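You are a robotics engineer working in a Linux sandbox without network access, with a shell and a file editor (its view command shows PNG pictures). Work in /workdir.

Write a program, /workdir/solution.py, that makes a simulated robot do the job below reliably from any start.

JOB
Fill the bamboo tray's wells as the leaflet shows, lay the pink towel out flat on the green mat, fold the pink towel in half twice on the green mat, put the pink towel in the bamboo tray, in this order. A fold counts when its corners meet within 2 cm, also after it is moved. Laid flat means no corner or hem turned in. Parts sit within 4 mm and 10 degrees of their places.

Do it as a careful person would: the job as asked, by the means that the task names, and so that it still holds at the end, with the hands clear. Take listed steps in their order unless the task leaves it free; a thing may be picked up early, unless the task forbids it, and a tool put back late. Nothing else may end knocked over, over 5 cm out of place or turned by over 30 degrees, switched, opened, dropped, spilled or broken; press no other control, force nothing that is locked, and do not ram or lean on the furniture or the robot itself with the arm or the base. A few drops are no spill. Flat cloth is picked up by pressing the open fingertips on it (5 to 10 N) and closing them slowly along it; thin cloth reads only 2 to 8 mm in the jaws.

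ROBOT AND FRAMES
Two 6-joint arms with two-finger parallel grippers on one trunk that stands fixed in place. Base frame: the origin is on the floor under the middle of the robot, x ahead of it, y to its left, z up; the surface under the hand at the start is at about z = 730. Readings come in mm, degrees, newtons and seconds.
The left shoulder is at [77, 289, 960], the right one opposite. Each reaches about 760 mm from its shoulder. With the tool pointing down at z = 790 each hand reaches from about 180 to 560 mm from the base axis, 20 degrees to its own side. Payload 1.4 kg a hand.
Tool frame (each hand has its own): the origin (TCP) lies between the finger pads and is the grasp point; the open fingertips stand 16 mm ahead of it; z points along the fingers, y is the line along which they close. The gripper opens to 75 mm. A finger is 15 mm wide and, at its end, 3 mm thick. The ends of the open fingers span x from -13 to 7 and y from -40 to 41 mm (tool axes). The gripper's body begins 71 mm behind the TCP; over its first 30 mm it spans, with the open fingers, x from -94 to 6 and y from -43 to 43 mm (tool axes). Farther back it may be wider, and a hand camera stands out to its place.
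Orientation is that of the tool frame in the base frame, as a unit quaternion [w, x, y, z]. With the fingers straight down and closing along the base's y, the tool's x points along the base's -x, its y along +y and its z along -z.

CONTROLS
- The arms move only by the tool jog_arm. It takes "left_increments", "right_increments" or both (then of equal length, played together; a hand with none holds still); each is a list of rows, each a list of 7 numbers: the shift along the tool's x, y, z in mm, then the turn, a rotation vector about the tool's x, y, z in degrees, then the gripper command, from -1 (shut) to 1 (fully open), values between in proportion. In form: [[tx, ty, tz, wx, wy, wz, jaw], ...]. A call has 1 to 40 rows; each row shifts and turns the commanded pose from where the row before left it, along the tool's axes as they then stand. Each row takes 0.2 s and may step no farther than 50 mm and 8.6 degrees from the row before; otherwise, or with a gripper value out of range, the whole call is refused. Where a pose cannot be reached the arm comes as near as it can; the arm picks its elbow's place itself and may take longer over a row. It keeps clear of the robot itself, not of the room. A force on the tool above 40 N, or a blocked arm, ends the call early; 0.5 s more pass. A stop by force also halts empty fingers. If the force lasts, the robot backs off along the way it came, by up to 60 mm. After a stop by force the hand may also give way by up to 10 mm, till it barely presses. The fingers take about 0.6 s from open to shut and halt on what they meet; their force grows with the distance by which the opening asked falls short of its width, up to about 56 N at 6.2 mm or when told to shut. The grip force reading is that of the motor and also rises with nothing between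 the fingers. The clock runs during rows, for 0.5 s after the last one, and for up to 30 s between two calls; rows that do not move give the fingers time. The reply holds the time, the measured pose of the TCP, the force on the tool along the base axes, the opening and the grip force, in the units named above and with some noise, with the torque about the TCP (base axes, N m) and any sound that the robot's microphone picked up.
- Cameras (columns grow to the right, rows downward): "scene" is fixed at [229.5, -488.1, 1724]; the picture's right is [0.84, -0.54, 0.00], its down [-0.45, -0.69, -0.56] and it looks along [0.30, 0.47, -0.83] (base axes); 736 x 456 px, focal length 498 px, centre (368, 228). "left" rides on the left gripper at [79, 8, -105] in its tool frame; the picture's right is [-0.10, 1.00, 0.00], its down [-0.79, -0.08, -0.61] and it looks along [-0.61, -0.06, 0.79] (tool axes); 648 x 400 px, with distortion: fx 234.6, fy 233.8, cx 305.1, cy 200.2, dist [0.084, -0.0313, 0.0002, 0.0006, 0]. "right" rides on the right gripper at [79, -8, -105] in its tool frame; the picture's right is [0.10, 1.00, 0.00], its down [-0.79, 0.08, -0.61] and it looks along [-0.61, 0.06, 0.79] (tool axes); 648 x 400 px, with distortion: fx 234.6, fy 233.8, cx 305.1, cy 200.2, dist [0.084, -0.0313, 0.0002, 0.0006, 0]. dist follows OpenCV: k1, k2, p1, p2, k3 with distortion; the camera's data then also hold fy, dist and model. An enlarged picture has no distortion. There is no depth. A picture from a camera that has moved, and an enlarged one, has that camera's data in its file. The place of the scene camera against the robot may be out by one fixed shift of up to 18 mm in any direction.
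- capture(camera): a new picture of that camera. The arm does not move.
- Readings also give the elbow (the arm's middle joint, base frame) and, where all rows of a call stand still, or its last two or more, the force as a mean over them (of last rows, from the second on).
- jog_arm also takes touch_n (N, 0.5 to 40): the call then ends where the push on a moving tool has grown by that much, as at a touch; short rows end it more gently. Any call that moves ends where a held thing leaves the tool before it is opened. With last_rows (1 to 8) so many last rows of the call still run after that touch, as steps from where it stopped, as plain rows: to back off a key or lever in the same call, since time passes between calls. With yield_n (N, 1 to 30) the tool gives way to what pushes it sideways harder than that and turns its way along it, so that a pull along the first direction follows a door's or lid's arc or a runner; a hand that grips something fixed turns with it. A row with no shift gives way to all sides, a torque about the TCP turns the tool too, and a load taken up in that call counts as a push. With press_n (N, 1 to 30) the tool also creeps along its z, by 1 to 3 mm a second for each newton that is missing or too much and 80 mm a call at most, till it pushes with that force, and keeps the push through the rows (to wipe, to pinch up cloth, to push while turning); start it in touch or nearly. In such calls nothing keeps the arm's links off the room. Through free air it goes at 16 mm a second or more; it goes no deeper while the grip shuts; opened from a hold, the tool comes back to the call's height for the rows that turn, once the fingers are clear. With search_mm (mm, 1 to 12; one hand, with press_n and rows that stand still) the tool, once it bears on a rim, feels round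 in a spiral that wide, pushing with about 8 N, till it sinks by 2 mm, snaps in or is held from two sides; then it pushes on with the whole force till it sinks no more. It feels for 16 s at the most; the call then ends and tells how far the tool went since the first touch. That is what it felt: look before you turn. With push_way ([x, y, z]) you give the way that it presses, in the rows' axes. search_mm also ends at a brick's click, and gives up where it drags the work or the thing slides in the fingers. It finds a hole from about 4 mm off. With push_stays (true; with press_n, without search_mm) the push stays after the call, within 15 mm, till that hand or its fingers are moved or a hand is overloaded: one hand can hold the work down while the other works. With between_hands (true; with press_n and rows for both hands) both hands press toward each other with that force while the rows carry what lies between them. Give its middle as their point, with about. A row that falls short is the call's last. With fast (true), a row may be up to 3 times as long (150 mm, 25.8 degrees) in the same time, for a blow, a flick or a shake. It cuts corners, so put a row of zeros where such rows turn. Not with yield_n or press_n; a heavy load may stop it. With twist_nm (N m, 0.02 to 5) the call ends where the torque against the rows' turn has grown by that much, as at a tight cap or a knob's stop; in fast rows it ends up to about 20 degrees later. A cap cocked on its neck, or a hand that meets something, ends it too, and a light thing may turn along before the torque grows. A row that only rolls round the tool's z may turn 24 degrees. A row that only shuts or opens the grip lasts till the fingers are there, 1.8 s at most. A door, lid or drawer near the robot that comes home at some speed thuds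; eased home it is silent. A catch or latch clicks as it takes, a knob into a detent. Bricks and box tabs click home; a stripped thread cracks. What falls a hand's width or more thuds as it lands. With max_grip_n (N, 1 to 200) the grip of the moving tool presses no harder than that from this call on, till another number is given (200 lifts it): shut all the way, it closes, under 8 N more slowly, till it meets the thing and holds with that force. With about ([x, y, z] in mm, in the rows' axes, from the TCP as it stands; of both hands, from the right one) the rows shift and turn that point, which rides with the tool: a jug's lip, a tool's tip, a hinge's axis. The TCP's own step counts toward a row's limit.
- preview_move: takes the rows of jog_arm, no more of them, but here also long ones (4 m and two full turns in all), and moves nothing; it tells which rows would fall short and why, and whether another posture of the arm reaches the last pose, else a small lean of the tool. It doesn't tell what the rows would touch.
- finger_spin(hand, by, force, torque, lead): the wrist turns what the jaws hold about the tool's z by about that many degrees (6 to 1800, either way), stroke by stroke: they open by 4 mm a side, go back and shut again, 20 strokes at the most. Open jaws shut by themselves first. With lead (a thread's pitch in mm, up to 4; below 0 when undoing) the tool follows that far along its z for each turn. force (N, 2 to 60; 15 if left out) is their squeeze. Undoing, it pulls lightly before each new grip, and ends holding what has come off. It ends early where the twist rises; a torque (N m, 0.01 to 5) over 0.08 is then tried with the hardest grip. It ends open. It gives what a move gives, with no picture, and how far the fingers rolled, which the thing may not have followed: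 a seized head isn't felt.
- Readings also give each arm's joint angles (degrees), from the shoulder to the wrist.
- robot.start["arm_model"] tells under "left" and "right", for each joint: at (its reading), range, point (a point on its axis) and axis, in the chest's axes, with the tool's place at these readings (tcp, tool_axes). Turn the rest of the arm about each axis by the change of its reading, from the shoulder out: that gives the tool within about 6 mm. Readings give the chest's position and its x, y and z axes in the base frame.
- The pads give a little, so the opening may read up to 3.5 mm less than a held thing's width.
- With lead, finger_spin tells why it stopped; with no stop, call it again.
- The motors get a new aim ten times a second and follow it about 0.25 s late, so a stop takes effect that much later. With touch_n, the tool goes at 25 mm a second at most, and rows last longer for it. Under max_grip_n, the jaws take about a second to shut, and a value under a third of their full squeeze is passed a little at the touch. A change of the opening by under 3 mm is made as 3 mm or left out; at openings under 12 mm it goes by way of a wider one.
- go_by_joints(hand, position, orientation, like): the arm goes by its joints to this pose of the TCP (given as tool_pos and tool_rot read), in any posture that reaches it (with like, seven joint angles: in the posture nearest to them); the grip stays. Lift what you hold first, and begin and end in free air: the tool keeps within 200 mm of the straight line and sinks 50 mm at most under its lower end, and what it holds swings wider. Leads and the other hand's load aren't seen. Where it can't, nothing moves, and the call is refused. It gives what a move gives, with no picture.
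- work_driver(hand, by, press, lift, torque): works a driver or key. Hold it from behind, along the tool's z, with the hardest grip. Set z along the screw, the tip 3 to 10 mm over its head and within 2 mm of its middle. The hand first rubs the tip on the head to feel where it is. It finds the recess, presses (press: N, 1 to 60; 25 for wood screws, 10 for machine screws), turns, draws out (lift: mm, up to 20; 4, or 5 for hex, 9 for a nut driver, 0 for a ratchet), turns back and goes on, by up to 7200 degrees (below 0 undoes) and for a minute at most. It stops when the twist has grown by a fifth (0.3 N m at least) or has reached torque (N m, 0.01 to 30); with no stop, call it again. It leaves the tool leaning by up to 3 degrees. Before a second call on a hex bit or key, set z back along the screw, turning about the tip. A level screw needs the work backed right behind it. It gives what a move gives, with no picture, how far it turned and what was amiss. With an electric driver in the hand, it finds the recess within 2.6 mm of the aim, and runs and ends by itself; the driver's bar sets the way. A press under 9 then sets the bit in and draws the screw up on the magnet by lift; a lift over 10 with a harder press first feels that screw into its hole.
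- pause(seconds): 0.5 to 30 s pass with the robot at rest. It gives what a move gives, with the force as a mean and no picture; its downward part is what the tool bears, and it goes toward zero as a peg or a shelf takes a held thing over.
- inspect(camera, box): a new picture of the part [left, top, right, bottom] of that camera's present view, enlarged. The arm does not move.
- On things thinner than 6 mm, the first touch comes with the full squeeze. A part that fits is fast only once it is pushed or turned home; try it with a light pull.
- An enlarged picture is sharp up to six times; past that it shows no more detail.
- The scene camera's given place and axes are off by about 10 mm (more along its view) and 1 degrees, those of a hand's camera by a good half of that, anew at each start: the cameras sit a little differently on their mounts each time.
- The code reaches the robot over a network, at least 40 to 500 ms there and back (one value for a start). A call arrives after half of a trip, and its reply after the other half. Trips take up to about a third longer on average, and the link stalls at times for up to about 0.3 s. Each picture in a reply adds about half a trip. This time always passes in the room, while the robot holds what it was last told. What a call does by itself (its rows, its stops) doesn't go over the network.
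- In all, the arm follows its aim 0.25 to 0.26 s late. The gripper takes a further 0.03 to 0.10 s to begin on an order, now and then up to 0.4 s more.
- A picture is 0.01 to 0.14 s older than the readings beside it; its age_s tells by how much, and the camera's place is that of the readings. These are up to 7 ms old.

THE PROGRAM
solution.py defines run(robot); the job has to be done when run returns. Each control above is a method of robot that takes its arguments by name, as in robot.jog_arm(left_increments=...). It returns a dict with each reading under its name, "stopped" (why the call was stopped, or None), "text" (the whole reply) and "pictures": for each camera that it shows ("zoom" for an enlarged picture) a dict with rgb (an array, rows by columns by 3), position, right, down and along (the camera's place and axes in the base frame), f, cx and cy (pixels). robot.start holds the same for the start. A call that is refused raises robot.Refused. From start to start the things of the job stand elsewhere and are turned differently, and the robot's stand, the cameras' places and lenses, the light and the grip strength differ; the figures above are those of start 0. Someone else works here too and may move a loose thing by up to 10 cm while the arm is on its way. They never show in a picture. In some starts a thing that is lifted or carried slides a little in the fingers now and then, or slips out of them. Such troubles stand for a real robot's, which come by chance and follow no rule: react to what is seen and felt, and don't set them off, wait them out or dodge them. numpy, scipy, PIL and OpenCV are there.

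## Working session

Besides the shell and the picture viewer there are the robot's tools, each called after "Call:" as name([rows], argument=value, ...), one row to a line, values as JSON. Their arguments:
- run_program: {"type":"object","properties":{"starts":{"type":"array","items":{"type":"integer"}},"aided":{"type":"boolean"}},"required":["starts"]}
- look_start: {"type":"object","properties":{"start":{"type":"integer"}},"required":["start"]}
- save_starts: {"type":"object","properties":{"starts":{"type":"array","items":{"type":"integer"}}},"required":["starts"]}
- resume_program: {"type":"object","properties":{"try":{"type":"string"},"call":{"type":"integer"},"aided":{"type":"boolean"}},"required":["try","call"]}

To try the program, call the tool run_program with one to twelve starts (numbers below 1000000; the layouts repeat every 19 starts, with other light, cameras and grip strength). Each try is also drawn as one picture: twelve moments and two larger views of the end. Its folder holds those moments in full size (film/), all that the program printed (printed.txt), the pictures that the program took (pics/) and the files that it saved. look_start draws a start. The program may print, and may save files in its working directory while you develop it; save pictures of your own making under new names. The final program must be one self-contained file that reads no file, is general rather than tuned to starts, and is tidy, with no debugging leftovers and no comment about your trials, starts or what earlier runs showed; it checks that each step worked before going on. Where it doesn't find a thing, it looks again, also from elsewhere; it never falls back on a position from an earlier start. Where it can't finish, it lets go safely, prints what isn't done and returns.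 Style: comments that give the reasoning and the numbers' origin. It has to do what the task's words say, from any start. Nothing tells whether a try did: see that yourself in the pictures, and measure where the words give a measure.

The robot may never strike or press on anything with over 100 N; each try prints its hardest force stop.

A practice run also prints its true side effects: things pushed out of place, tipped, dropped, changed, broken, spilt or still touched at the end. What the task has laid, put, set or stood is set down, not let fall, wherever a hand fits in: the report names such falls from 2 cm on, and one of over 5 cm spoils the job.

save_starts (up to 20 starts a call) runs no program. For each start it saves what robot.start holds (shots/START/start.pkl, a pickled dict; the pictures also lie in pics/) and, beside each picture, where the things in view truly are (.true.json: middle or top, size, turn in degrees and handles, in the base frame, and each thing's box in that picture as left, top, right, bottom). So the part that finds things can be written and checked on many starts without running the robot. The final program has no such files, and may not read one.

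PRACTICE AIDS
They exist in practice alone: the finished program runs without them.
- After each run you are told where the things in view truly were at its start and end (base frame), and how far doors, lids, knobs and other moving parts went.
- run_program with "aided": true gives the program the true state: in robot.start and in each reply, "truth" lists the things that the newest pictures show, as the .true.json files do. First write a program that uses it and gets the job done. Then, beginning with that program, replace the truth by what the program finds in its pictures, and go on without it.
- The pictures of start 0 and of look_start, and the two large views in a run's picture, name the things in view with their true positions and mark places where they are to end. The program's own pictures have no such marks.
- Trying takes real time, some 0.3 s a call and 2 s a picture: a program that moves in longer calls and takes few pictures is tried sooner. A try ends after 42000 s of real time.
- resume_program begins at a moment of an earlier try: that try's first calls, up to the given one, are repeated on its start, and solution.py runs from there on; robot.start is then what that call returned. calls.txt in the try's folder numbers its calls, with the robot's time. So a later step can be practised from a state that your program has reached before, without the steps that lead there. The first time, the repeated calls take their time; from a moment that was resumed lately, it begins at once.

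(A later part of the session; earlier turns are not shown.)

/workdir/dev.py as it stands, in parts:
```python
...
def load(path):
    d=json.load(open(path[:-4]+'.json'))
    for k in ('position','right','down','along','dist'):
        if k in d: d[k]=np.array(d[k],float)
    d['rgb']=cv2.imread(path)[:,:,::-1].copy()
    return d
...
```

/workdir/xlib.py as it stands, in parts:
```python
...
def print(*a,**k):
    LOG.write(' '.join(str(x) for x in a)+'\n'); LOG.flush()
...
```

```bash
cd /workdir && cat p3_move.py
```

```text
# ---------------------------------------------------------------------------------------------
# Moving. All poses here are true ones; the calibration turns them into the robot's own.
# ---------------------------------------------------------------------------------------------

# How far friction leaves each joint behind its command, measured on moves through free air.
LAG = vec(0.1, 0.3, 0.3, 0.8, 0.6, 0.8)
ROW_SECONDS, ROWS_A_CALL = 0.2, 40
FULL_OPENING = 75.0
PARTS_TOP = 816.0  # no part stands higher, in the tray or in its well
# The hand's bulk in tool axes, from the job's text: fingertips, the corners of the gripper's
# body with its rails, the camera, and the wrist's motors.
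HAND_POINTS = np.array(
    [(x, y, 16) for x in (-13, 7) for y in (-12, 12)]
    + [(x, y, z) for x in (-94, 6) for y in (-55, 55) for z in (-71, -101)]
    + [(x, y, z) for x in (62, 102) for y in (-28, 28) for z in (-85, -128)]
    + [(-44 + x, y, -180) for x, y in ((-70, 0), (70, 0), (0, -70), (0, 70))], float)


def eased(count):
    """`count` fractions up to 1 that speed up over the first two rows and slow down over the last
    three, so that the soft joints do not overshoot and what hangs in the hand does not swing."""
    k = np.arange(count)
    speed = np.minimum(1, np.minimum((k + 1) / 2.5, (count - k) / 3.5))
    return np.cumsum(speed) / speed.sum()


class Rig:
    """The robot, with what is known about it and the table."""

    def __init__(self, robot):
        self.robot = robot
        self.calibration = Calibration(robot.start)
        self.leaflet = None
        self.standing = [(0, 0, *TRAY_HALF)]  # where parts stand in the tray: u, v and half sizes
        self.joints, self.width, self.jaw, self.aim = {}, {}, {}, {}
        self._read(robot.start)
        for hand in HANDS:
            self.aim[hand] = self.joints[hand]
            self.jaw[hand] = min(self.width[hand] + 0.5, FULL_OPENING)

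    def _read(self, reply):
        self.reply = reply
        for hand in HANDS:
            if hand + "_tool_pos" in reply:
                self.joints[hand] = inverse(hand, vec(*reply[hand + "_tool_pos"]),
                                            from_quaternion(reply[hand + "_tool_rot"]))
                self.width[hand] = reply[hand + "_width"]

    def pose(self, hand):
        return forward(hand, self.joints[hand] + self.calibration.offsets(hand))

    def joints_for(self, hand, place, axes):
        return inverse(hand, place, axes) - self.calibration.offsets(hand)

    def room(self, hand, place, axes):
        """How freely the hand can take this pose: the least of its joints' room (degrees) and of
        half its distance (mm) from the things around. Below zero it can't."""
        points = place + HAND_POINTS @ axes.T
        # The beam that carries the arms ends 135 mm ahead of the base axis and below z = 900.
        gaps = [np.maximum(points[:, 0] - 150, points[:, 2] - 910).min(),
                points[4:, 2].min() - MAT_Z - 8]
        if self.leaflet is not None:
            # It leans back by about 25 degrees and is 265 mm high; 15 mm are kept from it.
            u, v, z = from_base(self.leaflet, points).T
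            gaps.append(np.max([0.4 * (z - MAT_Z) - u, abs(v) - LEAFLET_HALF,
                                z - MAT_Z - 265], 0).min() - 15)
        u, v, z = from_base(self.calibration.tray, points[4:]).T
        for at_u, at_v, half_u, half_v, top in [(0, 0, *TRAY_HALF, RACK_Z)] + [
                (*box, PARTS_TOP) for box in self.standing]:
            gaps.append(np.max([abs(u - at_u) - half_u, abs(v - at_v) - half_v, z - top], 0).min() - 6)
        return min(joint_room(self.joints_for(hand, place, axes)), min(gaps) / 2)

    def _rows(self, hand, joint_rows, openings):
        """jog_arm rows that lead the joints through these angles. Each joint is commanded ahead
        by its lag, to the side that it moves to."""
        before = self.joints[hand]
        lead = np.clip(self.aim[hand] - before, -1.8 * LAG, 1.8 * LAG)
        place, axes = forward(hand, before + lead)
        rows = []
        for q, opening in zip(joint_rows, openings):
            step = q - before
            settle = np.where(step * lead > 0, 3.0, 0.25)  # degrees of travel to take up the lag
            lead = lead + (LAG * np.sign(step) - lead) * (1 - np.exp(-abs(step) / settle))
            new_place, new_axes = forward(hand, q + lead)
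            rows.append([*((new_place - place) @ axes), *turn_vector(axes.T @ new_axes),
                         2 * opening / FULL_OPENING - 1])
            before, place, axes = q, new_place, new_axes
        self.aim[hand], self.jaw[hand] = before + lead, openings[-1]
        return [[round(float(number), 4) for number in row] for row in rows]

    def play(self, joint_rows, openings=None, rest=0, **options):
        """Runs rows of joint angles for one hand or both, then `rest` still rows. `openings`
        gives a hand's opening in mm, as one number or one for each row. True if nothing stopped it."""
        rows = {}
        for hand, qs in joint_rows.items():
            opening = np.broadcast_to((openings or {}).get(hand, self.jaw[hand]), len(qs))
            rows[hand] = self._rows(hand, [*qs] + [qs[-1]] * rest,
                                    [*opening] + [opening[-1]] * rest)
        for first in range(0, len(qs) + rest, ROWS_A_CALL):
            self._read(self.robot.jog_arm(**{hand + "_increments": some[first:first + ROWS_A_CALL]
                                             for hand, some in rows.items()}, **options))
            if self.reply["stopped"]:
                for hand in rows:
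                    self.aim[hand] = self.joints[hand]
                return False
        return True

    def move(self, paths, speed=150.0, openings=None, rest=0, **options):
        """Leads one hand or both in straight lines through lists of poses, equally many for each.
        `speed` is in mm a second; turning by a degree takes as long as going 5 mm."""
        keys = {hand: [self.pose(hand), *poses] for hand, poses in paths.items()}
        legs = np.max([[max(length(b[0] - a[0]), 5 * length(turn_vector(a[1].T @ b[1])), 1e-3)
                        for a, b in zip(poses, poses[1:])] for poses in keys.values()], 0)
        steady = legs.sum() / (speed * ROW_SECONDS)
        count = math.ceil(steady + min(2.2, 2 * steady))
        phases = np.interp(eased(count) * legs.sum(), np.r_[0, np.cumsum(legs)],
                           range(len(legs) + 1))
        joint_rows = {hand: [] for hand in keys}
        for hand, poses in keys.items():
            for phase in phases:
                leg = min(int(phase), len(legs) - 1)
                (a, a_axes), (b, b_axes), part = poses[leg], poses[leg + 1], phase - leg
                q = self.joints_for(hand, a + part * (b - a),
                                    a_axes @ turn(part * turn_vector(a_axes.T @ b_axes)))
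                if joint_room(q) < min(-3, joint_room(self.joints[hand]) - 1):
                    note("out of reach", hand, a + part * (b - a), q)  # DEV
                    raise Trouble(f"the way is out of the {hand} arm's reach")
                joint_rows[hand].append(q)
        return self.play(joint_rows, openings, rest, **options)

    def travel(self, goals, openings=None, rest=1):
        """Takes empty hands to poses by their joints, which always stays within reach, lifted
        where the arc between would dip below the lower of its ends."""
        goal = {hand: self.joints_for(hand, *pose) for hand, pose in goals.items()}
        count = 3
        while True:
            joint_rows, longest = {}, 0
            for hand, q in goal.items():
                start = self.joints[hand]
                floor = min(forward(hand, start)[0][2], forward(hand, q)[0][2], 900)
                poses, joint_rows[hand] = [forward(hand, start)], []
                for part in eased(count):
                    row = start + part * (q - start)
                    place, axes = forward(hand, row)
                    if place[2] < floor - 1:
                        row = inverse(hand, at_height(place, floor), axes)
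                    joint_rows[hand].append(row)
                    poses.append(forward(hand, row))
                longest = max([longest] + [max(length(b[0] - a[0]) / 44,
                                               length(turn_vector(a[1].T @ b[1])) / 6.8)
                                           for a, b in zip(poses, poses[1:])])
            if longest <= 1:  # rows stay short of jog_arm's limits, with the lead added
                break
            count += 1
        if not self.play(joint_rows, openings, rest):
            raise Trouble("an arm was stopped on its way: " + self.reply["stopped"])

    def settle(self, goals, within=1.0, tries=4):
        """Corrects until the readings put the fingertips within so many mm of their goals."""
        for _ in range(tries):
            off = {hand: [pose] for hand, pose in goals.items()
                   if length(self.pose(hand)[0] - pose[0]) > within}
            if not off:
                return
            self.move(off, speed=60)

    def shift(self, offsets, speed=100.0, **options):
        """Moves hands by offsets, without turning them."""
        return self.move({hand: [(self.pose(hand)[0] + offset, self.pose(hand)[1])]
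                          for hand, offset in offsets.items()}, speed, **options)

    def grip(self, openings, **options):
        """Only opens or shuts: each hand goes through its openings (mm), one a row."""
        openings = {hand: np.atleast_1d(some) for hand, some in openings.items()}
        return self.play({hand: [self.joints[hand]] * len(some) for hand, some in openings.items()},
                         openings, **options)

    def snap(self, hand, box=None):
        """A picture from a hand's camera; with `box`, that part of it enlarged."""
        if box is None:
            data = self.robot.capture(camera=hand)["pictures"][hand]
        else:
            data = self.robot.inspect(camera=hand, box=[int(b) for b in box])["pictures"]["zoom"]
        return self.calibration.take(data, hand)

    def look(self, hand):
        """A whole picture with the hand itself blacked out, placed by the edges it shows."""
        picture = self.snap(hand)
        picture.rgb[picture.hand_mask(self.width[hand])] = 0
        picture.fitted = self.calibration.observe(picture)
        keep("look", picture)  # DEV
        return picture

    def close_up(self, picture, points, margin):
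        """An enlarged picture of the points, from where the whole `picture` was just taken."""
        pixels = picture.project(np.asarray(points))
        low = np.clip(pixels.min(0) - margin, 0, picture.size - 40)
        high = np.clip(pixels.max(0) + margin, low + 40, picture.size)
        close = self.snap(picture.hand, [*low, *high])
        keep("close", close)  # DEV
        return close


# ---------------------------------------------------------------------------------------------
# The first look round
# ---------------------------------------------------------------------------------------------

SIDE = {"left": 1, "right": -1}
TIPS_BOX = (195, 110, 415, 246)  # holds both open fingertips wherever the camera sits on its mount
# Views for the left hand, mirrored for the right: place, heading, pitch and roll. They are high
# above the table, on its near half, and differ in every joint so that the offsets show.
SURVEY_VIEWS = (((260, 210, 1000), 0, 8, 0), ((330, 330, 990), -50, 10, 12),
                ((300, 170, 960), 35, 5, -12), ((370, 260, 930), -10, 12, 0))
SPARE_VIEWS = (((300, 480, 1000), -20, 12, 0), ((380, 180, 1020), 60, 15, 0))


def mirrored(hand, place, heading, pitch, roll):
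    s = SIDE[hand]
    return vec(*place) * (1, s, 1), attitude(s * heading, pitch, s * roll)


def rest_pose(hand):
    """Above the near edge of the table on the hand's own side, out of the other's way."""
    return mirrored(hand, (250, 400, 980), 10, 5, 0)


def fit_best(calibration, part, spread, guesses, pictures, outline):
    """Fits the pictures from each guess of the mat's or the tray's pose. Gives, best first, how
    many points of that outline fitted and the calibration that goes with it."""
    before, fits = (calibration.state, calibration.cov), []
    for guess in guesses:
        calibration.state, calibration.cov = before[0].copy(), before[1].copy()
        calibration.forget(part, spread, guess)
        fitted = calibration.observe(*pictures)
        fits.append((fitted[outline], calibration.state, calibration.cov))
    calibration.state, calibration.cov = before
    note("fits", guesses, [int(fit[0]) for fit in fits])  # DEV
    return sorted(fits, key=lambda fit: -fit[0])


def adopt(calibration, fit, pictures):
    calibration.state, calibration.cov = fit[1:]
    for picture in pictures:
        calibration.observe(picture)


def fit_mat(rig, pictures):
    """Finds the mat and fits it to the pictures. Uncalibrated views disagree by centimetres, so
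    besides the best placement the best one square to the robot is tried, for either hand's views."""
    guesses = [find_mat(pictures, range(-20, 21, 2)), find_mat(pictures, [0])]
    guesses += [find_mat([p for p in pictures if p.hand == hand], [0]) for hand in HANDS]
    guesses = [guess for k, guess in enumerate(guesses)
               if all(length((guess - other) * (1, 1, 6)) > 30 for other in guesses[:k])]
    best = fit_best(rig.calibration, Calibration.MAT, (25, 25, 3), guesses, pictures, 0)[0]
    found = best[0] > 35 * len(pictures)  # a true fit has 60 points a picture or more
    if found:
        adopt(rig.calibration, best, pictures)
    return found


def fit_tray(rig, pictures):
    """Finds the tray anew and fits it to the pictures. The end with the wells is the one at which
    clearly more of their rims fit."""
    pose = find_tray(pictures)
    if pose is None:
        return False
    best, other = fit_best(rig.calibration, Calibration.TRAY, (15, 15, 4),
                           [pose, pose - 180 * Z], pictures, 2)
    found = best[0] > 30 + 1.5 * other[0]
    if found:
        adopt(rig.calibration, best, pictures)
    return found


def survey(rig):
    """Calibrates both hands and finds the mat, the tray and the leaflet. Gives the pictures."""
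    calibration = rig.calibration
    pictures, tip_views, uncalibrated = [], {hand: [] for hand in HANDS}, set(HANDS)
    for number, view in enumerate(SURVEY_VIEWS + SPARE_VIEWS, 1):
        rig.travel({hand: mirrored(hand, *view) for hand in HANDS},
                   {hand: FULL_OPENING for hand in HANDS}, rest=2)
        for hand in HANDS:
            pictures.append(rig.snap(hand))
            if hand in uncalibrated:
                tip_views[hand].append(rig.snap(hand, TIPS_BOX))
        if number < len(SURVEY_VIEWS):
            continue
        for hand in sorted(uncalibrated):
            tips = find_fingertips(tip_views[hand])
            if tips is not None and calibration.fit_fingertips(tip_views[hand][-1], tips):
                uncalibrated.remove(hand)
        for picture in pictures:
            calibration.pose(picture)
            if picture.hand not in uncalibrated:
                picture.rgb[picture.hand_mask(FULL_OPENING)] = 0
        if not uncalibrated and fit_mat(rig, pictures) and fit_tray(rig, pictures):
            rig.leaflet = find_leaflet(pictures)
            for picture in pictures: keep("survey", picture)  # DEV
            return pictures
    raise Trouble("the fingertips, the mat or the tray could not be made out")


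def other(hand):
    return HANDS[hand == "left"]


def look_over(rig, points, earlier=(), hands=HANDS):
    """Takes an empty hand to where its camera sees the most of the points, as steeply as it can
    and from another side than the earlier pictures did, and gives the picture."""
    middle, options = points.mean(0), []
    for hand in hands:
        radial = bearing(middle - ARM_BASE[hand])
        mount, mount_axes = rig.calibration.camera_in_tool(hand)
        for swing, back, height in itertools.product((0, -35, 35, -70, 70), (30, 110, 190, 270),
                                                     (380, 310)):
            eye = at_height(middle, MAT_Z + height) - back * toward(radial + swing)
            # The picture is clear of the fingers from the tool's axis to 38 degrees ahead of it.
            axes = attitude(radial + swing, math.degrees(math.atan2(back, height)) - 19)
            pose = eye - axes @ mount, axes
            if rig.room(hand, *pose) < 3:
                continue
            local = (points - eye) @ axes @ mount_axes
            across, down = local[:, 0] / local[:, 2], local[:, 1] / local[:, 2]
            seen = (abs(across) < 1.1) & (down > -0.76) & (down < np.where(abs(across) < 0.2, 0.3, 0))
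            fresh = min([length(eye - picture.place) for picture in earlier] + [220]) / 220
            options.append((seen.mean() + 0.6 * fresh - back / 1000 - abs(swing) / 700
                            - length(pose[0] - rig.pose(hand)[0]) / 4000, hand, pose))
    if not options:
        raise Trouble("no camera can be brought over the place to be looked at")
    _, hand, pose = max(options, key=lambda option: option[0])
    rig.travel({hand: pose, other(hand): rest_pose(other(hand))}, {hand: FULL_OPENING}, rest=2)
    return rig.look(hand)
```

```bash
cd /workdir && cat p5_towel.py exp_flat1.py exphead.py exp.py devhead.py build.py lg kv.py t10.py
```

```text
# ---------------------------------------------------------------------------------------------
# Seeing the towel
# ---------------------------------------------------------------------------------------------

TOWEL_LONG, TOWEL_SHORT = 418.0, 276.0  # measured on the towel lying flat
CLOTH_Z = 735.0  # the top of one layer


class Cloth:
    """The towel's footprint: what some picture shows pink and none shows bare, so that several
    views carve away what a heap's height adds to each."""

    def __init__(self, pictures, mat, z=CLOTH_Z):
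        plan = Plan(mat[:2] - (350, 490), mat[:2] + (350, 490), 2)
        points = plan.points(z)
        u, v, _ = from_base(mat, points).transpose(2, 0, 1)
        on_mat = in_box(u, v, MAT_HALF[0] - 15, MAT_HALF[1] - 15) > 0
        pink, bare, glare, seen = np.zeros((4, *u.shape), bool)
        for picture in pictures:
            view = picture.colours(points)
            blown = (view[..., 0] > 240) & (view[..., 2] >= view[..., 1]) & on_mat
            pale = ndimage.binary_erosion((is_pale(view) > 0.7) & (is_pink(view) < 0.1) & ~blown,
                                          iterations=2)  # blurred edges are pale too, but thin
            pink |= is_pink(view) > 0.3
            bare |= (is_mat(view) > 0.6) | pale
            glare |= blown
            seen |= view.max(-1) > 8
        mask = ndimage.binary_opening((pink | glare) & ~bare, np.ones((3, 3)))
        labels, count = ndimage.label(mask)
        self.area, self.whole, self.tips = 0.0, False, []
        if not count:
            return
        mask = labels == 1 + np.argmax(ndimage.sum(pink, labels, range(1, count + 1)))
        mask = ndimage.binary_fill_holes(ndimage.binary_closing(mask, np.ones((3, 3))))
        around = ndimage.binary_dilation(mask, iterations=3) & ~mask
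        contour = max(cv2.findContours(np.uint8(mask), cv2.RETR_EXTERNAL, cv2.CHAIN_APPROX_NONE)[0],
                      key=len)[:, 0]
        self.area = mask.sum() * plan.cell**2
        self.whole = (around & ~seen).sum() < 12
        self.plan, self.mask, self.points = plan, mask, points[mask]
        self.outline = evenly(points[contour[:, 1], contour[:, 0]], 2.0)
        self.tips = self._find_tips()

    def covers(self, points):
        cells = np.round((np.asarray(points)[..., :2] - self.plan.low) / self.plan.cell).astype(int)
        return self.mask[tuple(np.moveaxis(np.clip(cells, 0, np.array(self.mask.shape) - 1), -1, 0))]

    def _find_tips(self):
        """Where the outline comes to a point, judged over 30 mm to either side."""
        line = self.outline
        before, after = (unit(np.roll(line, k, 0) - line) for k in (15, -15))
        inward = unit(before + after)
        angle = np.degrees(np.arccos(np.clip((before * after).sum(1), -1, 1)))
        angle[~self.covers(line + 8 * inward)] = 180
        sharpest = (angle == ndimage.minimum_filter1d(angle, 21, mode="wrap")) & (angle < 140)
        tips = []
        for k in np.flatnonzero(sharpest):
            # A corner that lies out has two straight hems, 80 mm long at least, at a right angle.
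            hems = [line.take(k + way * np.arange(5, 41), 0, mode="wrap") for way in (-1, 1)]
            sides = [unit(hem[-1] - hem[0]) for hem in hems]
            bow = max(abs(np.cross(hem - hem[0], side)[:, 2]).max() for hem, side in zip(hems, sides))
            square = ramp(abs(sides[0] @ sides[1]), 0.4, 0.15) * ramp(bow, 8, 3)
            tips.append(Tip(line[k], inward[k], angle[k], sides, square))
        return tips


Tip = collections.namedtuple("Tip", "point inward angle sides square")


def long_hem(cloth):
    """The two tips most likely to be the ends of a long hem, the left one first: about as far
    apart as that hem is long, and best of all square corners whose sides point at each other."""
    def likelihood(pair):
        way = pair[0].point - pair[1].point
        score = -max(TOWEL_LONG - 5 - length(way), 2.5 * (length(way) - TOWEL_LONG - 10), 0)
        for tip in pair:
            aligned = max(abs(side @ unit(way)) for side in tip.sides)
            score += 60 * tip.square * ramp(aligned, 0.85, 0.97) - max(tip.angle - 100, 0)
        return score

    return sorted(max(itertools.combinations(cloth.tips, 2), key=likelihood),
                  key=lambda tip: -tip.point[1])


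def evenly(line, step):
    """A closed line, smoothed a little and with its points `step` apart."""
    line = ndimage.gaussian_filter1d(line, 1.0, axis=0, mode="wrap")
    line = np.vstack([line, line[:1]])
    along = np.r_[0, np.cumsum(length(np.diff(line, axis=0)))]
    return np.stack([np.interp(np.arange(0, along[-1], step), along, k) for k in line.T], 1)


def see_towel(rig, expected, views=2):
    """Looks at the towel where it is expected, from at least so many sides and until all of its
    outline has been seen. If it is not there, the whole mat is searched."""
    mat, pictures = rig.calibration.mat, []
    quarters = [to_base(mat, [(u - 60, v + dv, MAT_Z) for u in (-200, 0, 150) for dv in (-150, 150)])
                for v in (250, -250, 0)]
    for _ in range(6):
        pictures.append(look_over(rig, expected, pictures))
        cloth = Cloth(pictures, rig.calibration.mat)
        if cloth.area > 0.08 * TOWEL_LONG * TOWEL_SHORT:
            expected = cloth.outline[::15]
            if cloth.whole and len(pictures) >= views:
                keep("cloth", pictures[-1], outline=cloth.outline, tips=[tuple(t) for t in cloth.tips], area=cloth.area)  # DEV
                return cloth
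        elif quarters:
            expected = quarters.pop(0)
    raise Trouble("the towel cannot be seen whole")


# ---------------------------------------------------------------------------------------------
# Handling cloth. Places here are those of the point between the fingertips.
# ---------------------------------------------------------------------------------------------

TIP = vec(-3, 0, TIP_AHEAD)  # the middle of the fingers' ends, in tool axes
LEANS = sorted(np.arange(-40, 76, 2.5), key=abs)


def tip_pose(point, axes):
    return point - axes @ TIP, axes


def tip_of(rig, hand):
    place, axes = rig.pose(hand)
    return place + axes @ TIP


def within_reach(rig, hand, point, axes):
    """The pose with the fingertips at the point, leaned away from the shoulder or toward it no
    more than the arm needs; None if no lean will do."""
    for angle in LEANS:
        pose = tip_pose(point, leaning(axes, point - ARM_BASE[hand], angle))
        if rig.room(hand, *pose) > 1:
            return pose
    return None


def carry(rig, paths, speed=150.0, **options):
    """Leads fingertips through (point, axes) waypoints. Cloth does not mind how the hand leans,
    so the axes give way wherever the arm could not follow otherwise."""
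    keys = {hand: [(tip_of(rig, hand), rig.pose(hand)[1]), *path] for hand, path in paths.items()}
    legs = np.max([[length(b[0] - a[0]) for a, b in zip(path, path[1:])]
                   for path in keys.values()], 0)
    poses = {hand: [] for hand in paths}
    for hand, path in keys.items():
        for (a, a_axes), (b, b_axes), leg in zip(path, path[1:], legs):
            for part in np.linspace(0, 1, 2 + int(leg / 50))[1:]:
                pose = within_reach(rig, hand, a + part * (b - a),
                                    a_axes @ turn(part * turn_vector(a_axes.T @ b_axes)))
                if pose is None:
                    raise Trouble(f"the towel's way is out of the {hand} arm's reach")
                poses[hand].append(pose)
    return rig.move(poses, speed, **options)


def plan_pinch(rig, hand, point, heading, leeway, pitch=0.0):
    """The tool axes nearest to this heading and pitch with which the hand can pinch at the point,
    and how far off they are. Both fingertips must bear alike, so the hand is never rolled."""
    options = [(abs(swing) * 0.6 + abs(tilt - pitch), swing, tilt)
               for swing in range(-int(leeway // 10) * 10, int(leeway) + 1, 10)
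               for tilt in range(-30, 46, 5)]
    for cost, swing, tilt in sorted(options):
        axes = attitude(heading + swing, tilt)
        if all(rig.room(hand, *tip_pose(at_height(point, MAT_Z + up), axes)) > 1 for up in (5, 70)):
            return axes, cost
    return None, math.inf


def pinch(rig, hand, point, axes, opening=50.0, press=6.0):
    """Presses the open fingertips on the cloth at the point and closes them along it. True if
    there is cloth in the jaws."""
    rig.travel({hand: tip_pose(at_height(point, MAT_Z + 80), axes)}, {hand: opening}, rest=0)
    # A pitched finger's end reaches 10 mm to either side of its middle, so one edge is lower.
    edge = 10 * abs(axes[2, 0])
    above = tip_pose(at_height(point, MAT_Z + 16 + edge), axes)
    rig.move({hand: [above]}, 120)
    rig.settle({hand: above}, within=2.0, tries=1)
    down = [round(float(k), 3) for k in -axes[2]]
    for _ in range(4):
        before = tip_of(rig, hand)[2]
        rig.grip({hand: [opening] * 5}, press_n=press, push_way=down)
        note("pressed", tip_of(rig, hand) - at_height(point, MAT_Z + edge))  # DEV
        if before - tip_of(rig, hand)[2] < 2 or tip_of(rig, hand)[2] < MAT_Z + edge + 1:
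            break
    keep("touch", rig.snap(hand, (175, 90, 435, 250)))  # DEV
    rig.grip({hand: opening * vec(0.6, 0.3, 0)}, press_n=press, push_way=down)
    keep("shut", rig.snap(hand, (175, 90, 435, 250)))  # DEV
    note("pinched", tip_of(rig, hand) - at_height(point, MAT_Z + edge), rig.width[hand])  # DEV
    return rig.width[hand] > 1.0
def work_place(rig):
    c=rig.calibration
    tl=to_base(c.tray,[(a*100,b*165,0) for a in(-1,1) for b in(-1,1)])[:,1].max()
    return vec(max(c.mat[0]-275,255)+125,max(20,tl+240),0)
def tip_plan(rig,hand,tip,inset=20):
    p=tip.point+inset*tip.inward; h=bearing(tip.inward)
    a=plan_pinch(rig,hand,p,h,45,25); b=plan_pinch(rig,hand,p,h+180,45,0)
    return (p,)+(a if a[1]<=b[1] else b)
def let_go(rig,hands):
    rig.grip({h:50 for h in hands}); 
    rig.move({h:[(rig.pose(h)[0]-30*rig.pose(h)[1][:,2]+10*Z,rig.pose(h)[1]),within_reach(rig,h,at_height(tip_of(rig,h),850),rig.pose(h)[1])] for h in hands},150)
def run(robot):
    rig=make_rig(robot)
    pics=survey(rig); W=work_place(rig); note('W',W)
    expected=Cloth(pics,rig.calibration.mat).outline[::15]
    for attempt in range(4):
        cloth=see_towel(rig,expected); tw('seen'); note('AREA',cloth.area,[(t.point[:2].round(),int(t.angle)) for t in cloth.tips if t.angle<115])
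        if cloth.area>0.96e5: break
        L,R=long_hem(cloth); pl,pr=tip_plan(rig,'left',L),tip_plan(rig,'right',R); dirn=bearing(L.point-R.point)
        note('PAIR',L.point,R.point,dirn,pl[2],pr[2])
        if pl[2]+pr[2]>100 or abs(dirn-90)>65 or length(L.point-R.point)<320:
            hand='right' if pr[2]<40 else 'left'; p,axes,cost=tip_plan(rig,hand,R)
            rig.travel({other(hand):rest_pose(other(hand))})
            if not pinch(rig,hand,p,axes,60): let_go(rig,[hand]); continue
            a=attitude(bearing(W-ARM_BASE[hand]),15) if hand=='left' else attitude(70,15)
            carry(rig,{hand:[(at_height(p,790),axes),(to_base(W,(-90,-40,790)),a),(to_base(W,(-70,-160,790)),a),(to_base(W,(-70,-170,742)),a)]},150)
            tw('towed'); note('width',rig.width[hand]); let_go(rig,[hand]); expected=to_base(W,[(a,b,735) for a in(-80,0,170) for b in(-200,0,200)]); continue
        rig.travel({'right':rest_pose('right')})
        ok=pinch(rig,'left',pl[0],pl[1],60)
        ok2=ok and pinch(rig,'right',pr[0],pr[1],60)
        if not ok2: let_go(rig,HANDS if ok else ['left']); continue
        d=length(pl[0]-pr[0]); a=attitude(0,20)
        carry(rig,{'left':[(at_height(pl[0],790),pl[1]),(to_base(W,(60,d/2,1000)),a)],'right':[(at_height(pr[0],790),pr[1]),(to_base(W,(60,-d/2,1000)),a)]},150,rest=1)
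        shot(rig,'up',to_base(W,(60,0,880)),420)
        carry(rig,{'left':[(to_base(W,(60,215,1000)),a)],'right':[(to_base(W,(60,-215,1000)),a)]},25,touch_n=5)
        d=length(tip_of(rig,'left')-tip_of(rig,'right')); note('SPAN',d,rig.width); shot(rig,'taut',to_base(W,(60,0,880)),420)
        d-=8
        carry(rig,{h:[(to_base(W,(u,SIDE[h]*d/2,z)),attitude(0,pt)) for u,z,pt in((170,1010,20),(130,960,20),(-70,780,15),(-110,743,10))] for h in HANDS},130)
        shot(rig,'laid'); let_go(rig,HANDS)
        expected=to_base(W,[(a,b,735) for a in(-125,0,125) for b in(-200,0,200)])
def corners(): return truth('pink towel','own_corners')
def tw(tag):
    C=corners(); note('TOWEL',tag,C.round().astype(int).tolist(),truth('pink towel','lies_open'),'top',truth('pink towel','top_z'),'sides',[int(length(C[i]-C[(i+1)%4])) for i in range(4)],[int(length(C[i]-C[i+2])) for i in range(2)])
def shot(rig,tag,P=None,rad=330):
    scene(rig,tag,corners().mean(0) if P is None else P,rad); tw(tag)
def gauge(rig): return at_height(rig.calibration.mat,0)-at_height(truth('green mat','top'),0)
def let_go(rig,hands,opening=30):
    rig.grip({h:opening for h in hands}); 
    rig.move({h:[(rig.pose(h)[0]-30*rig.pose(h)[1][:,2]+10*Z,rig.pose(h)[1]),within_reach(rig,h,at_height(tip_of(rig,h),850),rig.pose(h)[1])] for h in hands},150)
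def own(rig,hand,tag): keep(tag,rig.snap(hand,(145,50,465,250)))
def qpinch(rig,hand,p,axes,opening,press=6,steps=5):
    above=tip_pose(at_height(p,750+10*abs(axes[2,0])),axes)
    if length(rig.pose(hand)[0]-above[0])>90 or length(turn_vector(rig.pose(hand)[1].T@axes))>20: rig.travel({hand:tip_pose(at_height(p,800),axes)},{hand:opening},rest=0)
    rig.move({hand:[above]},120,{hand:opening}); rig.settle({hand:above},1.5,2)
    down=[round(float(k),3) for k in -axes[2]]
    rig.grip({hand:[opening]*12},press_n=press,push_way=down); t0=tip_of(rig,hand)-at_height(p,730)
    os=opening*np.linspace(1,0,steps+1)[1:]
    while len(os) and not rig.grip({hand:os},press_n=press,push_way=down): os=os[1:][os[1:]<rig.width[hand]-2]
    note('PINCH',hand,t0,tip_of(rig,hand)-at_height(p,730),rig.width[hand]); return rig.width[hand]>1
def rel(rig,hand,k): return (corners()[k]+gauge(rig)-tip_of(rig,hand))@rig.pose(hand)[1]
def scoop(rig,hand,hem,inward,heading,roll,opening,gap,push,end=0,press=6,steps=6,shut=0):
    """outer fingertip lands `gap` outside the hem, slides `push` inward before closing and `end` more while closing"""
    ax=leaning(attitude(heading),inward,roll); s=-np.sign(ax[:,1]@inward)
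    def pose(point,o): return point-ax@vec(-3,s*(o/2+3),16),ax
    p=at_height(hem,730)-inward*(gap+3)
    rig.travel({hand:pose(p+70*Z,opening)},{hand:opening},rest=0); rig.move({hand:[pose(p+18*Z,opening)]},120); rig.settle({hand:pose(p+18*Z,opening)},1.5,2)
    down=[round(float(k),3) for k in -ax[2]]
    def tip(): P,A=rig.pose(hand); return P+A@vec(-3,s*(rig.width[hand]/2+3),16)
    rig.grip({hand:[opening]*12},press_n=press,push_way=down); t0=tip()
    if push:
        P=rig.pose(hand)[0]; rig.play({hand:[rig.joints_for(hand,P+inward*push*k,ax) for k in np.linspace(0,1,9)[1:]]},press_n=press,push_way=down); own(rig,hand,'pushed'); tw('pushed')
    t1=tip(); os=np.linspace(opening,shut,steps+1)[1:]; done=0
    while done<steps:
        q=[rig.joints_for(hand,*pose(t1+inward*end*(k+1)/steps,max(o,8))) for k,o in enumerate(os)][done:]
        if rig.play({hand:q},{hand:os[done:]},press_n=press,push_way=down): break
        done=max(done+1,int((os>rig.width[hand]-1).sum()))
    if shut: rig.grip({hand:[shut/2,0]})
    note('SCOOP',hand,t0-p,t1-p,tip()-p,rig.width[hand])
def park(rig,h): rig.travel({h:mirrored(h,(330,300,1230),0,45,0)})
def err(tag):
    C=corners(); d=lambda i,j:int(round(length((C[i]-C[j])[:2])))
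    note('ERR',tag,{f'{i}{j}':d(i,j) for i in range(4) for j in range(i) if d(i,j)<120})
def midfold(rig,h,p,way,half,opening,dest,lay,tag,press=9):
    ax,cost=min((plan_pinch(rig,h,p,bearing(way)+f,0) for f in(90,-90)),key=lambda a:a[1]+abs(wrap(bearing(-a[0][:,0])-20))/10 if a[0] is not None else 1e9)
    qpinch(rig,h,p,ax,opening,press,8); tw(tag+'pinched'); own(rig,h,tag+'own')
    carry(rig,{h:[(p+Z*half*.5,ax)]},80)
    tw_=wrap(bearing(lay)-bearing(way),180); a2=turn(Z*tw_)@ax
    def go(ks,sp,**k): return carry(rig,{h:[(dest+lay*a+Z*z,leaning(a2,-lay,l)) for a,z,l in ks]},sp,**k)
    carry(rig,{h:[(p+Z*(half+25),ax)]},80); go(((-half-110,half+25,0),),100,rest=3); shot(rig,tag+'hang',tip_of(rig,h)-half/2*Z,240); note(rig.width)
    go(((-half-90,half+2,0),(-half+20,half-35,5),(-.4*half,.45*half,15),(-30,40,25),(0,14,35)),110,rest=1); tw(tag+'down')
    rig.grip({h:40}); rig.shift({h:-50*rig.pose(h)[1][:,2]+40*Z}); shot(rig,tag+'free',truth('pink towel'),180); err(tag)
def trace(rig,h,tag,lay,order=(1,2,3,0)):
    C=corners()+gauge(rig); t=tip_of(rig,h); s=np.cross(Z,lay); m=C[list(order[1:3])].mean(0)
    note('TR',tag,'tip',t.round().astype(int).tolist(),'back',int((t-m)@lay),*[(int(round(-(C[k]-m)@lay)),int(round((C[k]-m)@s)),int(C[k][2]-730)) for k in order],'w',rig.width[h])
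def run(robot):
    rig=make_rig(robot,('026_start15',127)); rig.snap('left'); rig.standing=[]
    C=corners()+gauge(rig); v=unit(at_height(C[3]+C[0]-C[2]-C[1],0)); u=np.cross(v,Z); h='right'
    p=at_height(C.mean(0),730)+u*48
    ax,cost=plan_pinch(rig,h,p,bearing(u),0); note('cost',cost)
    qpinch(rig,h,p,ax,52,12,8); tw('pinched')
    carry(rig,{h:[(p+Z*104,ax),(p+Z*235,ax)]},80); trace(rig,h,'up',-Y); ax=attitude(0)
    def go(ks,sp=110,x=390,yaw=0,**k):
        rig.move({h:[tip_pose(vec(x,y,730+z),turn(Z*yaw)@leaning(ax,Y,l)) for y,z,l in ks]},sp,**k); trace(rig,h,'',-Y)
    go([(30,235,35),(210,220,45)],rest=2,yaw=-10)
    go([(205,204,45),(135,194,45)],yaw=-10); go([(65,184,45)],yaw=-10); go([(0,150,55),(-50,105,60),(-90,55,60),(-100,15,58)]); shot(rig,'laid',truth('pink towel'),150)
    go([(-40,120,50),(60,225,45),(160,222,45),(200,205,45)],rest=3)
    go([(130,190,45),(60,160,45),(0,115,50)],400,fast=True); go([(-50,60,60),(-62,15,58)]); shot(rig,'laid',truth('pink towel'),150)
    go([(0,120,50),(60,228,45),(160,222,45)],rest=3)
    go([(160,206,45),(90,193,45),(20,163,45),(-40,118,45)],240); go([(-90,60,45),(-102,15,45)])
    rig.grip({h:30}); rig.shift({h:-45*rig.pose(h)[1][:,2]}); rig.shift({h:70*Z}); trace(rig,h,'free',-Y); shot(rig,'free',truth('pink towel'),150); err('free')
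import pickle as _pk, time as _time, os as _os, traceback as _tb, copy as _copy
import numpy as _np
_np.set_printoptions(suppress=True, linewidth=200, precision=1)
_LOG=open('log.txt','w'); _KEPT=[]; _STATES={}; _D={'n':0,'t':0,'truth':None,'rig':None,'t0':_time.time()}
def note(*a):
    _LOG.write(f"#{_D['n']} {_D['t']:.0f}s "+' '.join(str(round(x,1)) if isinstance(x,float) else str(x) for x in a)+'\n'); _LOG.flush()
def keep(tag,picture,**extra):
    d={k:v for k,v in picture.__dict__.items() if k!='rgb'}
    d.update(extra); d.update(tag=tag,n=_D['n'],truth=_D['truth'],rgb=picture.rgb.round().astype('uint8'))
    import cv2
    d['rgb']=cv2.imencode('.png',d['rgb'])[1]
    if _D['rig'] is not None: d['state']=_D['rig'].calibration.state.copy()
    _KEPT.append(d)
def truth(name,key='centre'):
    for t in _D['truth'] or []:
        if t['name']==name and key in t: return _np.array(t[key])
class Proxy:
    def __init__(s,robot): s._r=robot; s.start=robot.start; s.Refused=robot.Refused; _D['truth']=robot.start.get('truth')
    def __getattr__(s,name):
        f=getattr(s._r,name)
        def call(**k):
            if _D['rig'] is not None:
                _STATES[_D['n']]=_copy.deepcopy({a:b for a,b in _D['rig'].__dict__.items() if a not in('robot','reply','calibration')}|{'cal':_D['rig'].calibration.__dict__})
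            _D['n']+=1; r=f(**k); _D['t']=r.get('t',_D['t'])
            if r.get('truth'):
                old={(t['name'],'centre' in t):t for t in _D['truth'] or []}; old.update({(t['name'],'centre' in t):t for t in r['truth']}); _D['truth']=list(old.values())
            if name not in('capture','inspect'):
                extra=[l[:170] for l in r['text'].split('\n') if not l.startswith(('left_','right_','chest','t:','right joints','left joints'))]
                hs=[h for h in('left','right') if h+'_increments' in k]
                note('  jog',len(k.get(hs[0]+'_increments')) if hs else name,{a:b for a,b in k.items() if 'incr' not in a} or '',*[f"{h[0]} {r[h+'_tool_pos']} F{r[h+'_ft_force']} w{r[h+'_width']} g{r[h+'_gripper_force']}" for h in hs],extra or '')
            return r
        return call
def scene(rig,tag='scene',P=None,rad=300):
    if P is None: d=rig.robot.capture(camera='scene')['pictures']['scene']; rig.scene0={k:v for k,v in d.items() if k!='rgb'}
    else:
        c=rig.scene0; dd=_np.array(P,float)-c['position']; z=dd@c['along']; u=c['cx']+c['f']*(dd@c['right'])/z; v=c['cy']+c['f']*(dd@c['down'])/z; r=c['f']*rad/z
        u=min(max(u,20),716); v=min(max(v,20),436)
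        d=rig.robot.inspect(camera='scene',box=[int(x) for x in(max(0,u-r),max(0,v-r*.62),min(736,u+r),min(456,v+r*.62))])['pictures']['zoom']
    keep(tag,Picture(d))
def make_rig(robot,resume=None):
    robot=Proxy(robot)
    if resume is None:
        rig=Rig(robot); rig.scene0={k:v for k,v in robot.start['pictures']['scene'].items() if k!='rgb'}
    else:
        st=_pk.load(open(f'/workdir/runs/{resume[0]}/states.pkl','rb'))[resume[1]]
        rig=Rig.__new__(Rig); rig.calibration=Calibration.__new__(Calibration); rig.calibration.__dict__.update(st.pop('cal')); rig.__dict__.update(st); rig.robot=robot; _D['n']=resume[1]
        rig._read(robot.start)
    _D['rig']=rig; return rig
def finish():
    if _D['rig'] is not None: _STATES[_D['n']]=_copy.deepcopy({a:b for a,b in _D['rig'].__dict__.items() if a not in('robot','reply','calibration')}|{'cal':_D['rig'].calibration.__dict__})
    note('real time',_time.time()-_D['t0']); _pk.dump(_KEPT,open('kept.pkl','wb')); _pk.dump(_STATES,open('states.pkl','wb'))
import sys,glob,re
mode=sys.argv[1] if len(sys.argv)>1 else 'dev'
parts=sorted(glob.glob('p[1-8]_*.py'))
body=''.join(open(p).read() for p in parts)
if mode=='final':
    src=open('p0_doc.py').read()+body+open('p9_run.py').read()
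    src=''.join(l for l in src.splitlines(True) if not l.rstrip().endswith('# DEV'))
else:
    src=open('devhead.py').read()+body+open('exphead.py').read()+open('p9_run.py' if mode=='dev' else mode).read()
    src+='''
_run=run
def run(robot):
    try: _run(robot)
    except Exception as e: note(_tb.format_exc()); print('EXC',repr(e)[:200])
    finally: finish()
'''
open('solution.py','w').write(src); compile(src,'solution.py','exec')
open('lib.py','w').write('def note(*a):\n    if VERBOSE[0]: print(*a)\nVERBOSE=[0]\ndef keep(*a,**k): pass\n'+body)
#!/bin/bash
# lg run [pattern] : log without noise
f=$(ls -d /workdir/runs/*$1 | tail -1); grep -v -e ' observe ' -e ' fits ' $f/log.txt | grep -E "${2:-.}" | cut -c1-${3:-200}
"""kept.pkl viewer: kv.py run [sel] [cols] [width]; sel = tag names or indices (comma list, a:b ranges)"""
import sys,pickle,glob,numpy as np,cv2
import lib
from montage import mont
def folder(s):
    g=sorted(glob.glob('/workdir/runs/*'+s)) if not s[0].isdigit() or '_' not in s else sorted(glob.glob('/workdir/runs/'+s))
    return g[-1]
def kept(s):
    out=[]
    for d in pickle.load(open(folder(s)+'/kept.pkl','rb')):
        p=lib.Picture.__new__(lib.Picture); p.__dict__.update(d); p.rgb=cv2.imdecode(d['rgb'],1).astype(np.float32); out.append(p)
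    return out
def u8(a): return np.ascontiguousarray(np.clip(a,0,255).astype(np.uint8))
def save(name,rgb): cv2.imwrite('/workdir/v/'+name+'.png',u8(rgb)[:,:,::-1])
def tr(p,name,key='centre'):
    for t in p.truth or []:
        if t['name']==name and key in t: return np.array(t[key])
def label(im,text):
    im=u8(im); cv2.putText(im,text,(4,16),0,0.55,(0,0,0),3); cv2.putText(im,text,(4,16),0,0.55,(255,255,0),1); return im
def select(K,sel):
    idx=[]
    for s in sel.split(','):
        if ':' in s: idx+=list(range(len(K)))[slice(*[int(x) if x else None for x in s.split(':')])]
        elif s.lstrip('-').isdigit(): idx.append(int(s)%len(K))
        else: idx+=[i for i,p in enumerate(K) if p.tag.startswith(s)]
    return sorted(set(idx))
if __name__=='__main__':
    K=kept(sys.argv[1])
    if len(sys.argv)<3: print(' '.join(f'{i}:{p.tag}#{p.n}' for i,p in enumerate(K))); sys.exit()
    idx=select(K,sys.argv[2]); cols=int(sys.argv[3]) if len(sys.argv)>3 else 3; w=int(sys.argv[4]) if len(sys.argv)>4 else 500
    save('a',mont([label(cv2.resize(K[i].rgb,None,fx=w/K[i].rgb.shape[1],fy=w/K[i].rgb.shape[1],interpolation=cv2.INTER_AREA),f'{i} {K[i].tag} #{K[i].n}') for i in idx],cols))
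from kv import *
from lib import *
np.set_printoptions(suppress=True,precision=0,linewidth=200)
def mkrig(run,n):
    st=pickle.load(open(folder(run)+'/states.pkl','rb'))[n]
    rig=Rig.__new__(Rig); rig.calibration=Calibration.__new__(Calibration); rig.calibration.__dict__.update(st.pop('cal')); rig.__dict__.update(st); return rig
if __name__=='__main__':
    rig=mkrig('010_start13',42); print(rig.leaflet)
    for p in (vec(470,10,1000),vec(400,10,900),vec(260,10,770),vec(220,10,742)):
        for a in range(-30,60,15):
            pose=tip_pose(p,leaning(attitude(0,20),p-ARM_BASE['right'],a)); print(p,a,rig.joints_for('right',*pose),round(rig.room('right',*pose)))
```

```bash
cd /workdir && ls runs && ls runs/006_start13 runs/006_start13/pics | head -60 && cat show.py montage.py mv.py cv.py && python3 -c "
import json;d=json.load(open('shots/13/pics/000_right.true.json'));print(json.dumps(d)[:3000])"
```

```text
002_start4
003_start0
003_start4
005_start15
006_start13
007_start1
007_start22
007_start24
007_start28
007_start6
007_start8
008_start12
008_start13
008_start15
009_start13
010_start13
011_start0
011_start12
011_start15
011_start16
011_start2
011_start9
012_start0
012_start15
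012_start9
013_start12
013_start15
013_start9
014_start15
015_start15
016_start15
017_start15
018_start15
019_start15
020_start15
021_start15
022_start15
023_start15
024_start15
025_start15
026_start15
027_start15
028_start15
029_start15
030_start15
031_start15
032_start15
033_start15
034_start15
runs/006_start13:
calls.txt
film
film.png
log.txt
pics
pics.pkl
printed.txt
solution.py

runs/006_start13/pics:
000_left.json
000_left.png
000_right.json
000_right.png
000_scene.json
000_scene.png
002_scene.json
002_scene.png
003_zoom.json
003_zoom.png
004_zoom.json
004_zoom.png
005_zoom.json
005_zoom.png
006_zoom.json
006_zoom.png
007_zoom.json
007_zoom.png
008_zoom.json
008_zoom.png
009_zoom.json
009_zoom.png
010_zoom.json
010_zoom.png
012_right.json
012_right.png
013_zoom.json
013_zoom.png
015_right.json
015_right.png
016_zoom.json
016_zoom.png
019_right.json
019_right.png
020_zoom.json
020_zoom.png
022_zoom.json
022_zoom.png
025_right.json
025_right.png
026_zoom.json
026_zoom.png
028_right.json
028_right.png
029_zoom.json
029_zoom.png
031_zoom.json
031_zoom.png
import sys
from dev import *
d=sorted(glob.glob('runs/*'+sys.argv[1]))[-1]
P=pickle.load(open(d+'/pics.pkl','rb'))
idx=eval(sys.argv[2]) if len(sys.argv)>2 else range(len(P))
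cols=int(sys.argv[3]) if len(sys.argv)>3 else 3
w=int(sys.argv[4]) if len(sys.argv)>4 else 520
ims=[]
for i in idx:
    im=P[i]['rgb']; im=cv2.resize(im,(w,int(w*.62)),interpolation=cv2.INTER_AREA)
    cv2.putText(im,f"{i} #{P[i]['n']} {P[i]['cam']} {P[i]['tag']}",(4,16),0,.5,(255,255,0),1); ims.append(im)
save('a',mont(ims,cols)); print(d,len(P))
import sys,pickle,numpy as np,cv2
def mont(ims,cols,scale=1.0):
    ims=[cv2.resize(i,None,fx=scale,fy=scale,interpolation=cv2.INTER_AREA if scale<1 else cv2.INTER_CUBIC) for i in ims]
    h=max(i.shape[0] for i in ims);w=max(i.shape[1] for i in ims)
    rows=(len(ims)+cols-1)//cols
    o=np.zeros((rows*h,cols*w,3),np.uint8)
    for k,i in enumerate(ims):
        o[(k//cols)*h:(k//cols)*h+i.shape[0],(k%cols)*w:(k%cols)*w+i.shape[1]]=i
    return o
"""multi-run montage: mv.py run1,run2 sel cols width"""
from kv import *
ims=[]
for r in sys.argv[1].split(','):
    K=kept(r); w=int(sys.argv[4])
    for i in select(K,sys.argv[2]):
        p=K[i]; im=u8(p.rgb); s=w/im.shape[1]; im=cv2.resize(im,None,fx=s,fy=s,interpolation=cv2.INTER_AREA)
        C=tr(p,'pink towel','own_corners')
        if C is not None and len(sys.argv)>5:
            for k,q in enumerate(p.project(C)*s): cv2.putText(im,str(k),(int(q[0])-4,int(q[1])+4),0,.45,(255,255,255),1)
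        ims.append(label(im,f'{r[-8:]} {i} {p.tag}'))
save('a',mont(ims,int(sys.argv[3])))
"""cloth views: cv.py runs [cols] [scale]"""
from kv import *
from lib import *
ims=[]
for r in sys.argv[1].split(','):
    K=kept(r)
    for i,p in enumerate(K):
        if p.tag!='cloth': continue
        mid=(p.outline.max(0)+p.outline.min(0))/2; pl=Plan(mid[:2]-(210,270),mid[:2]+(210,270),1); im=pl.view(p,735)
        if K[i-2].tag=='look':
            o=pl.view(K[i-2],735); m=im.max(-1)<6; im[m]=o[m]
        im=u8(im); px=lambda q:np.int32((q[...,:2]-pl.low)[...,::-1])
        cv2.polylines(im,[px(p.outline)],True,(255,255,0))
        for t in p.tips: cv2.line(im,px(t[0]),px(t[0]+20*t[1]),(0,0,255),2)
        C=tr(p,'pink towel','own_corners')
        im=u8(im[::-1,::-1]); f=lambda q:(np.array([540,420])-px(q)).tolist()
        if C is not None:
            C=C+at_height(p.state[36:39],0)-at_height(tr(p,'green mat','top'),0)
            for k,q in enumerate(C): cv2.circle(im,f(q),3,(255,0,0),-1); cv2.putText(im,str(k),f(q),0,.7,(255,255,255),2)
        sc=float(sys.argv[3]) if len(sys.argv)>3 else .7
        ims.append(label(cv2.resize(im,None,fx=sc,fy=sc,interpolation=cv2.INTER_AREA),f'{r.split("start")[-1]} #{p.n} {p.area/1000:.0f}'))
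save('b',mont(ims,int(sys.argv[2]) if len(sys.argv)>2 else 4))
{"time_s": 0.0, "things": [{"name": "base coat bottle", "centre": [385.0, -305.0, 772.0], "size": [31.0, 31.0, 74.0], "yaw": -90.0, "tilt": 0, "foot_top_z": [735.0, 809.0], "box": [129, 110, 179, 151]}, {"name": "colour coat bottle", "centre": [320.0, -255.0, 772.0], "size": [31.0, 31.0, 74.0], "yaw": -90.0, "tilt": 0, "foot_top_z": [735.0, 809.0], "box": [163, 63, 211, 101]}, {"name": "gloss coat bottle", "centre": [255.0, -205.0, 772.0], "size": [31.0, 31.0, 74.0], "yaw": -90.0, "tilt": 0, "foot_top_z": [735.0, 809.0], "box": [207, 1, 250, 42]}, {"name": "nail oil bottle", "centre": [390.0, -205.0, 772.0], "size": [31.0, 31.0, 74.0], "yaw": -90.0, "tilt": 0, "foot_top_z": [735.0, 809.0], "box": [219, 127, 250, 164]}, {"name": "sanding block", "centre": [250.0, -303.0, 772.0], "size": [25.0, 25.0, 75.0], "yaw": -90.0, "tilt": 0, "foot_top_z": [735.0, 810.0], "box": [72, -32, 156, 13]}, {"name": "pink towel", "centre": [364.0, 247.0, 754.0], "corners": [[270.0, 161.0, 745.0], [367.0, 144.0, 736.0], [502.0, 301.0, 733.0], [390.0, 349.0, 733.0]], "top_z": 804.0, "own_corners": [[390.0, 349.0, 733.0], [308.0, 241.0, 733.0], [270.0, 169.0, 733.0], [502.0, 301.0, 733.0]], "lies_open": 0.26, "box": [465, 88, 627, 231]}, {"name": "green mat", "top": [460.0, 65.0, 730.0], "size": [880.0, 600.0], "yaw": 90.0}, {"name": "bamboo tray", "top": [324.0, -255.0, 735.0], "size": [190.0, 267.0], "yaw": -90.0}, {"name": "bamboo tray", "centre": [350.0, -255.0, 743.0], "size": [200.0, 330.0, 26.0], "yaw": -90.0, "tilt": 0, "foot_top_z": [730.0, 756.0], "box": [59, -82, 288, 214]}, {"name": "leaflet", "centre": [680.0, -93.0, 863.0], "size": [420.0, 193.0, 265.0], "yaw": -82.0, "tilt": 0, "foot_top_z": [730.0, 995.0], "box": [138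, 234, 425, 440]}, {"name": "swatch stick", "centre": [424.0, -468.0, 748.0], "size": [136.0, 17.0, 5.0], "yaw": 89.0, "tilt": 0, "foot_top_z": [745.0, 750.0], "box": [-12, 120, 98, 145]}, {"name": "swatch stick", "centre": [458.0, -468.0, 748.0], "size": [136.0, 17.0, 5.0], "yaw": 90.0, "tilt": 0, "foot_top_z": [745.0, 750.0], "box": [2, 143, 107, 165]}, {"name": "swatch stick", "centre": [492.0, -468.0, 748.0], "size": [136.0, 17.0, 5.0], "yaw": 91.0, "tilt": 0, "foot_top_z": [745.0, 750.0], "box": [15, 165, 114, 183]}]}
```

View /workdir/start0/pics/000_scene.png

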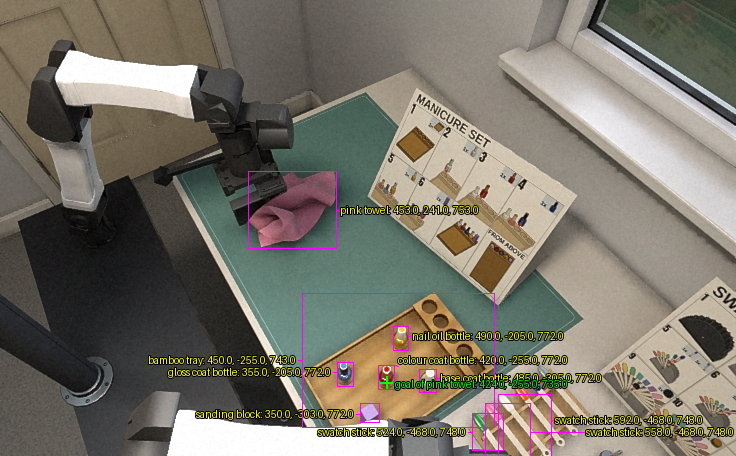

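```bash
cd /workdir && python3 show.py 006_start13 "range(9,25)" 4 480
```

```text
Traceback (most recent call last):
  File "/workdir/show.py", line 10, in <module>
    im=P[i]['rgb']; im=cv2.resize(im,(w,int(w*.62)),interpolation=cv2.INTER_AREA)
       ~^^^
IndexError: list index out of range
```

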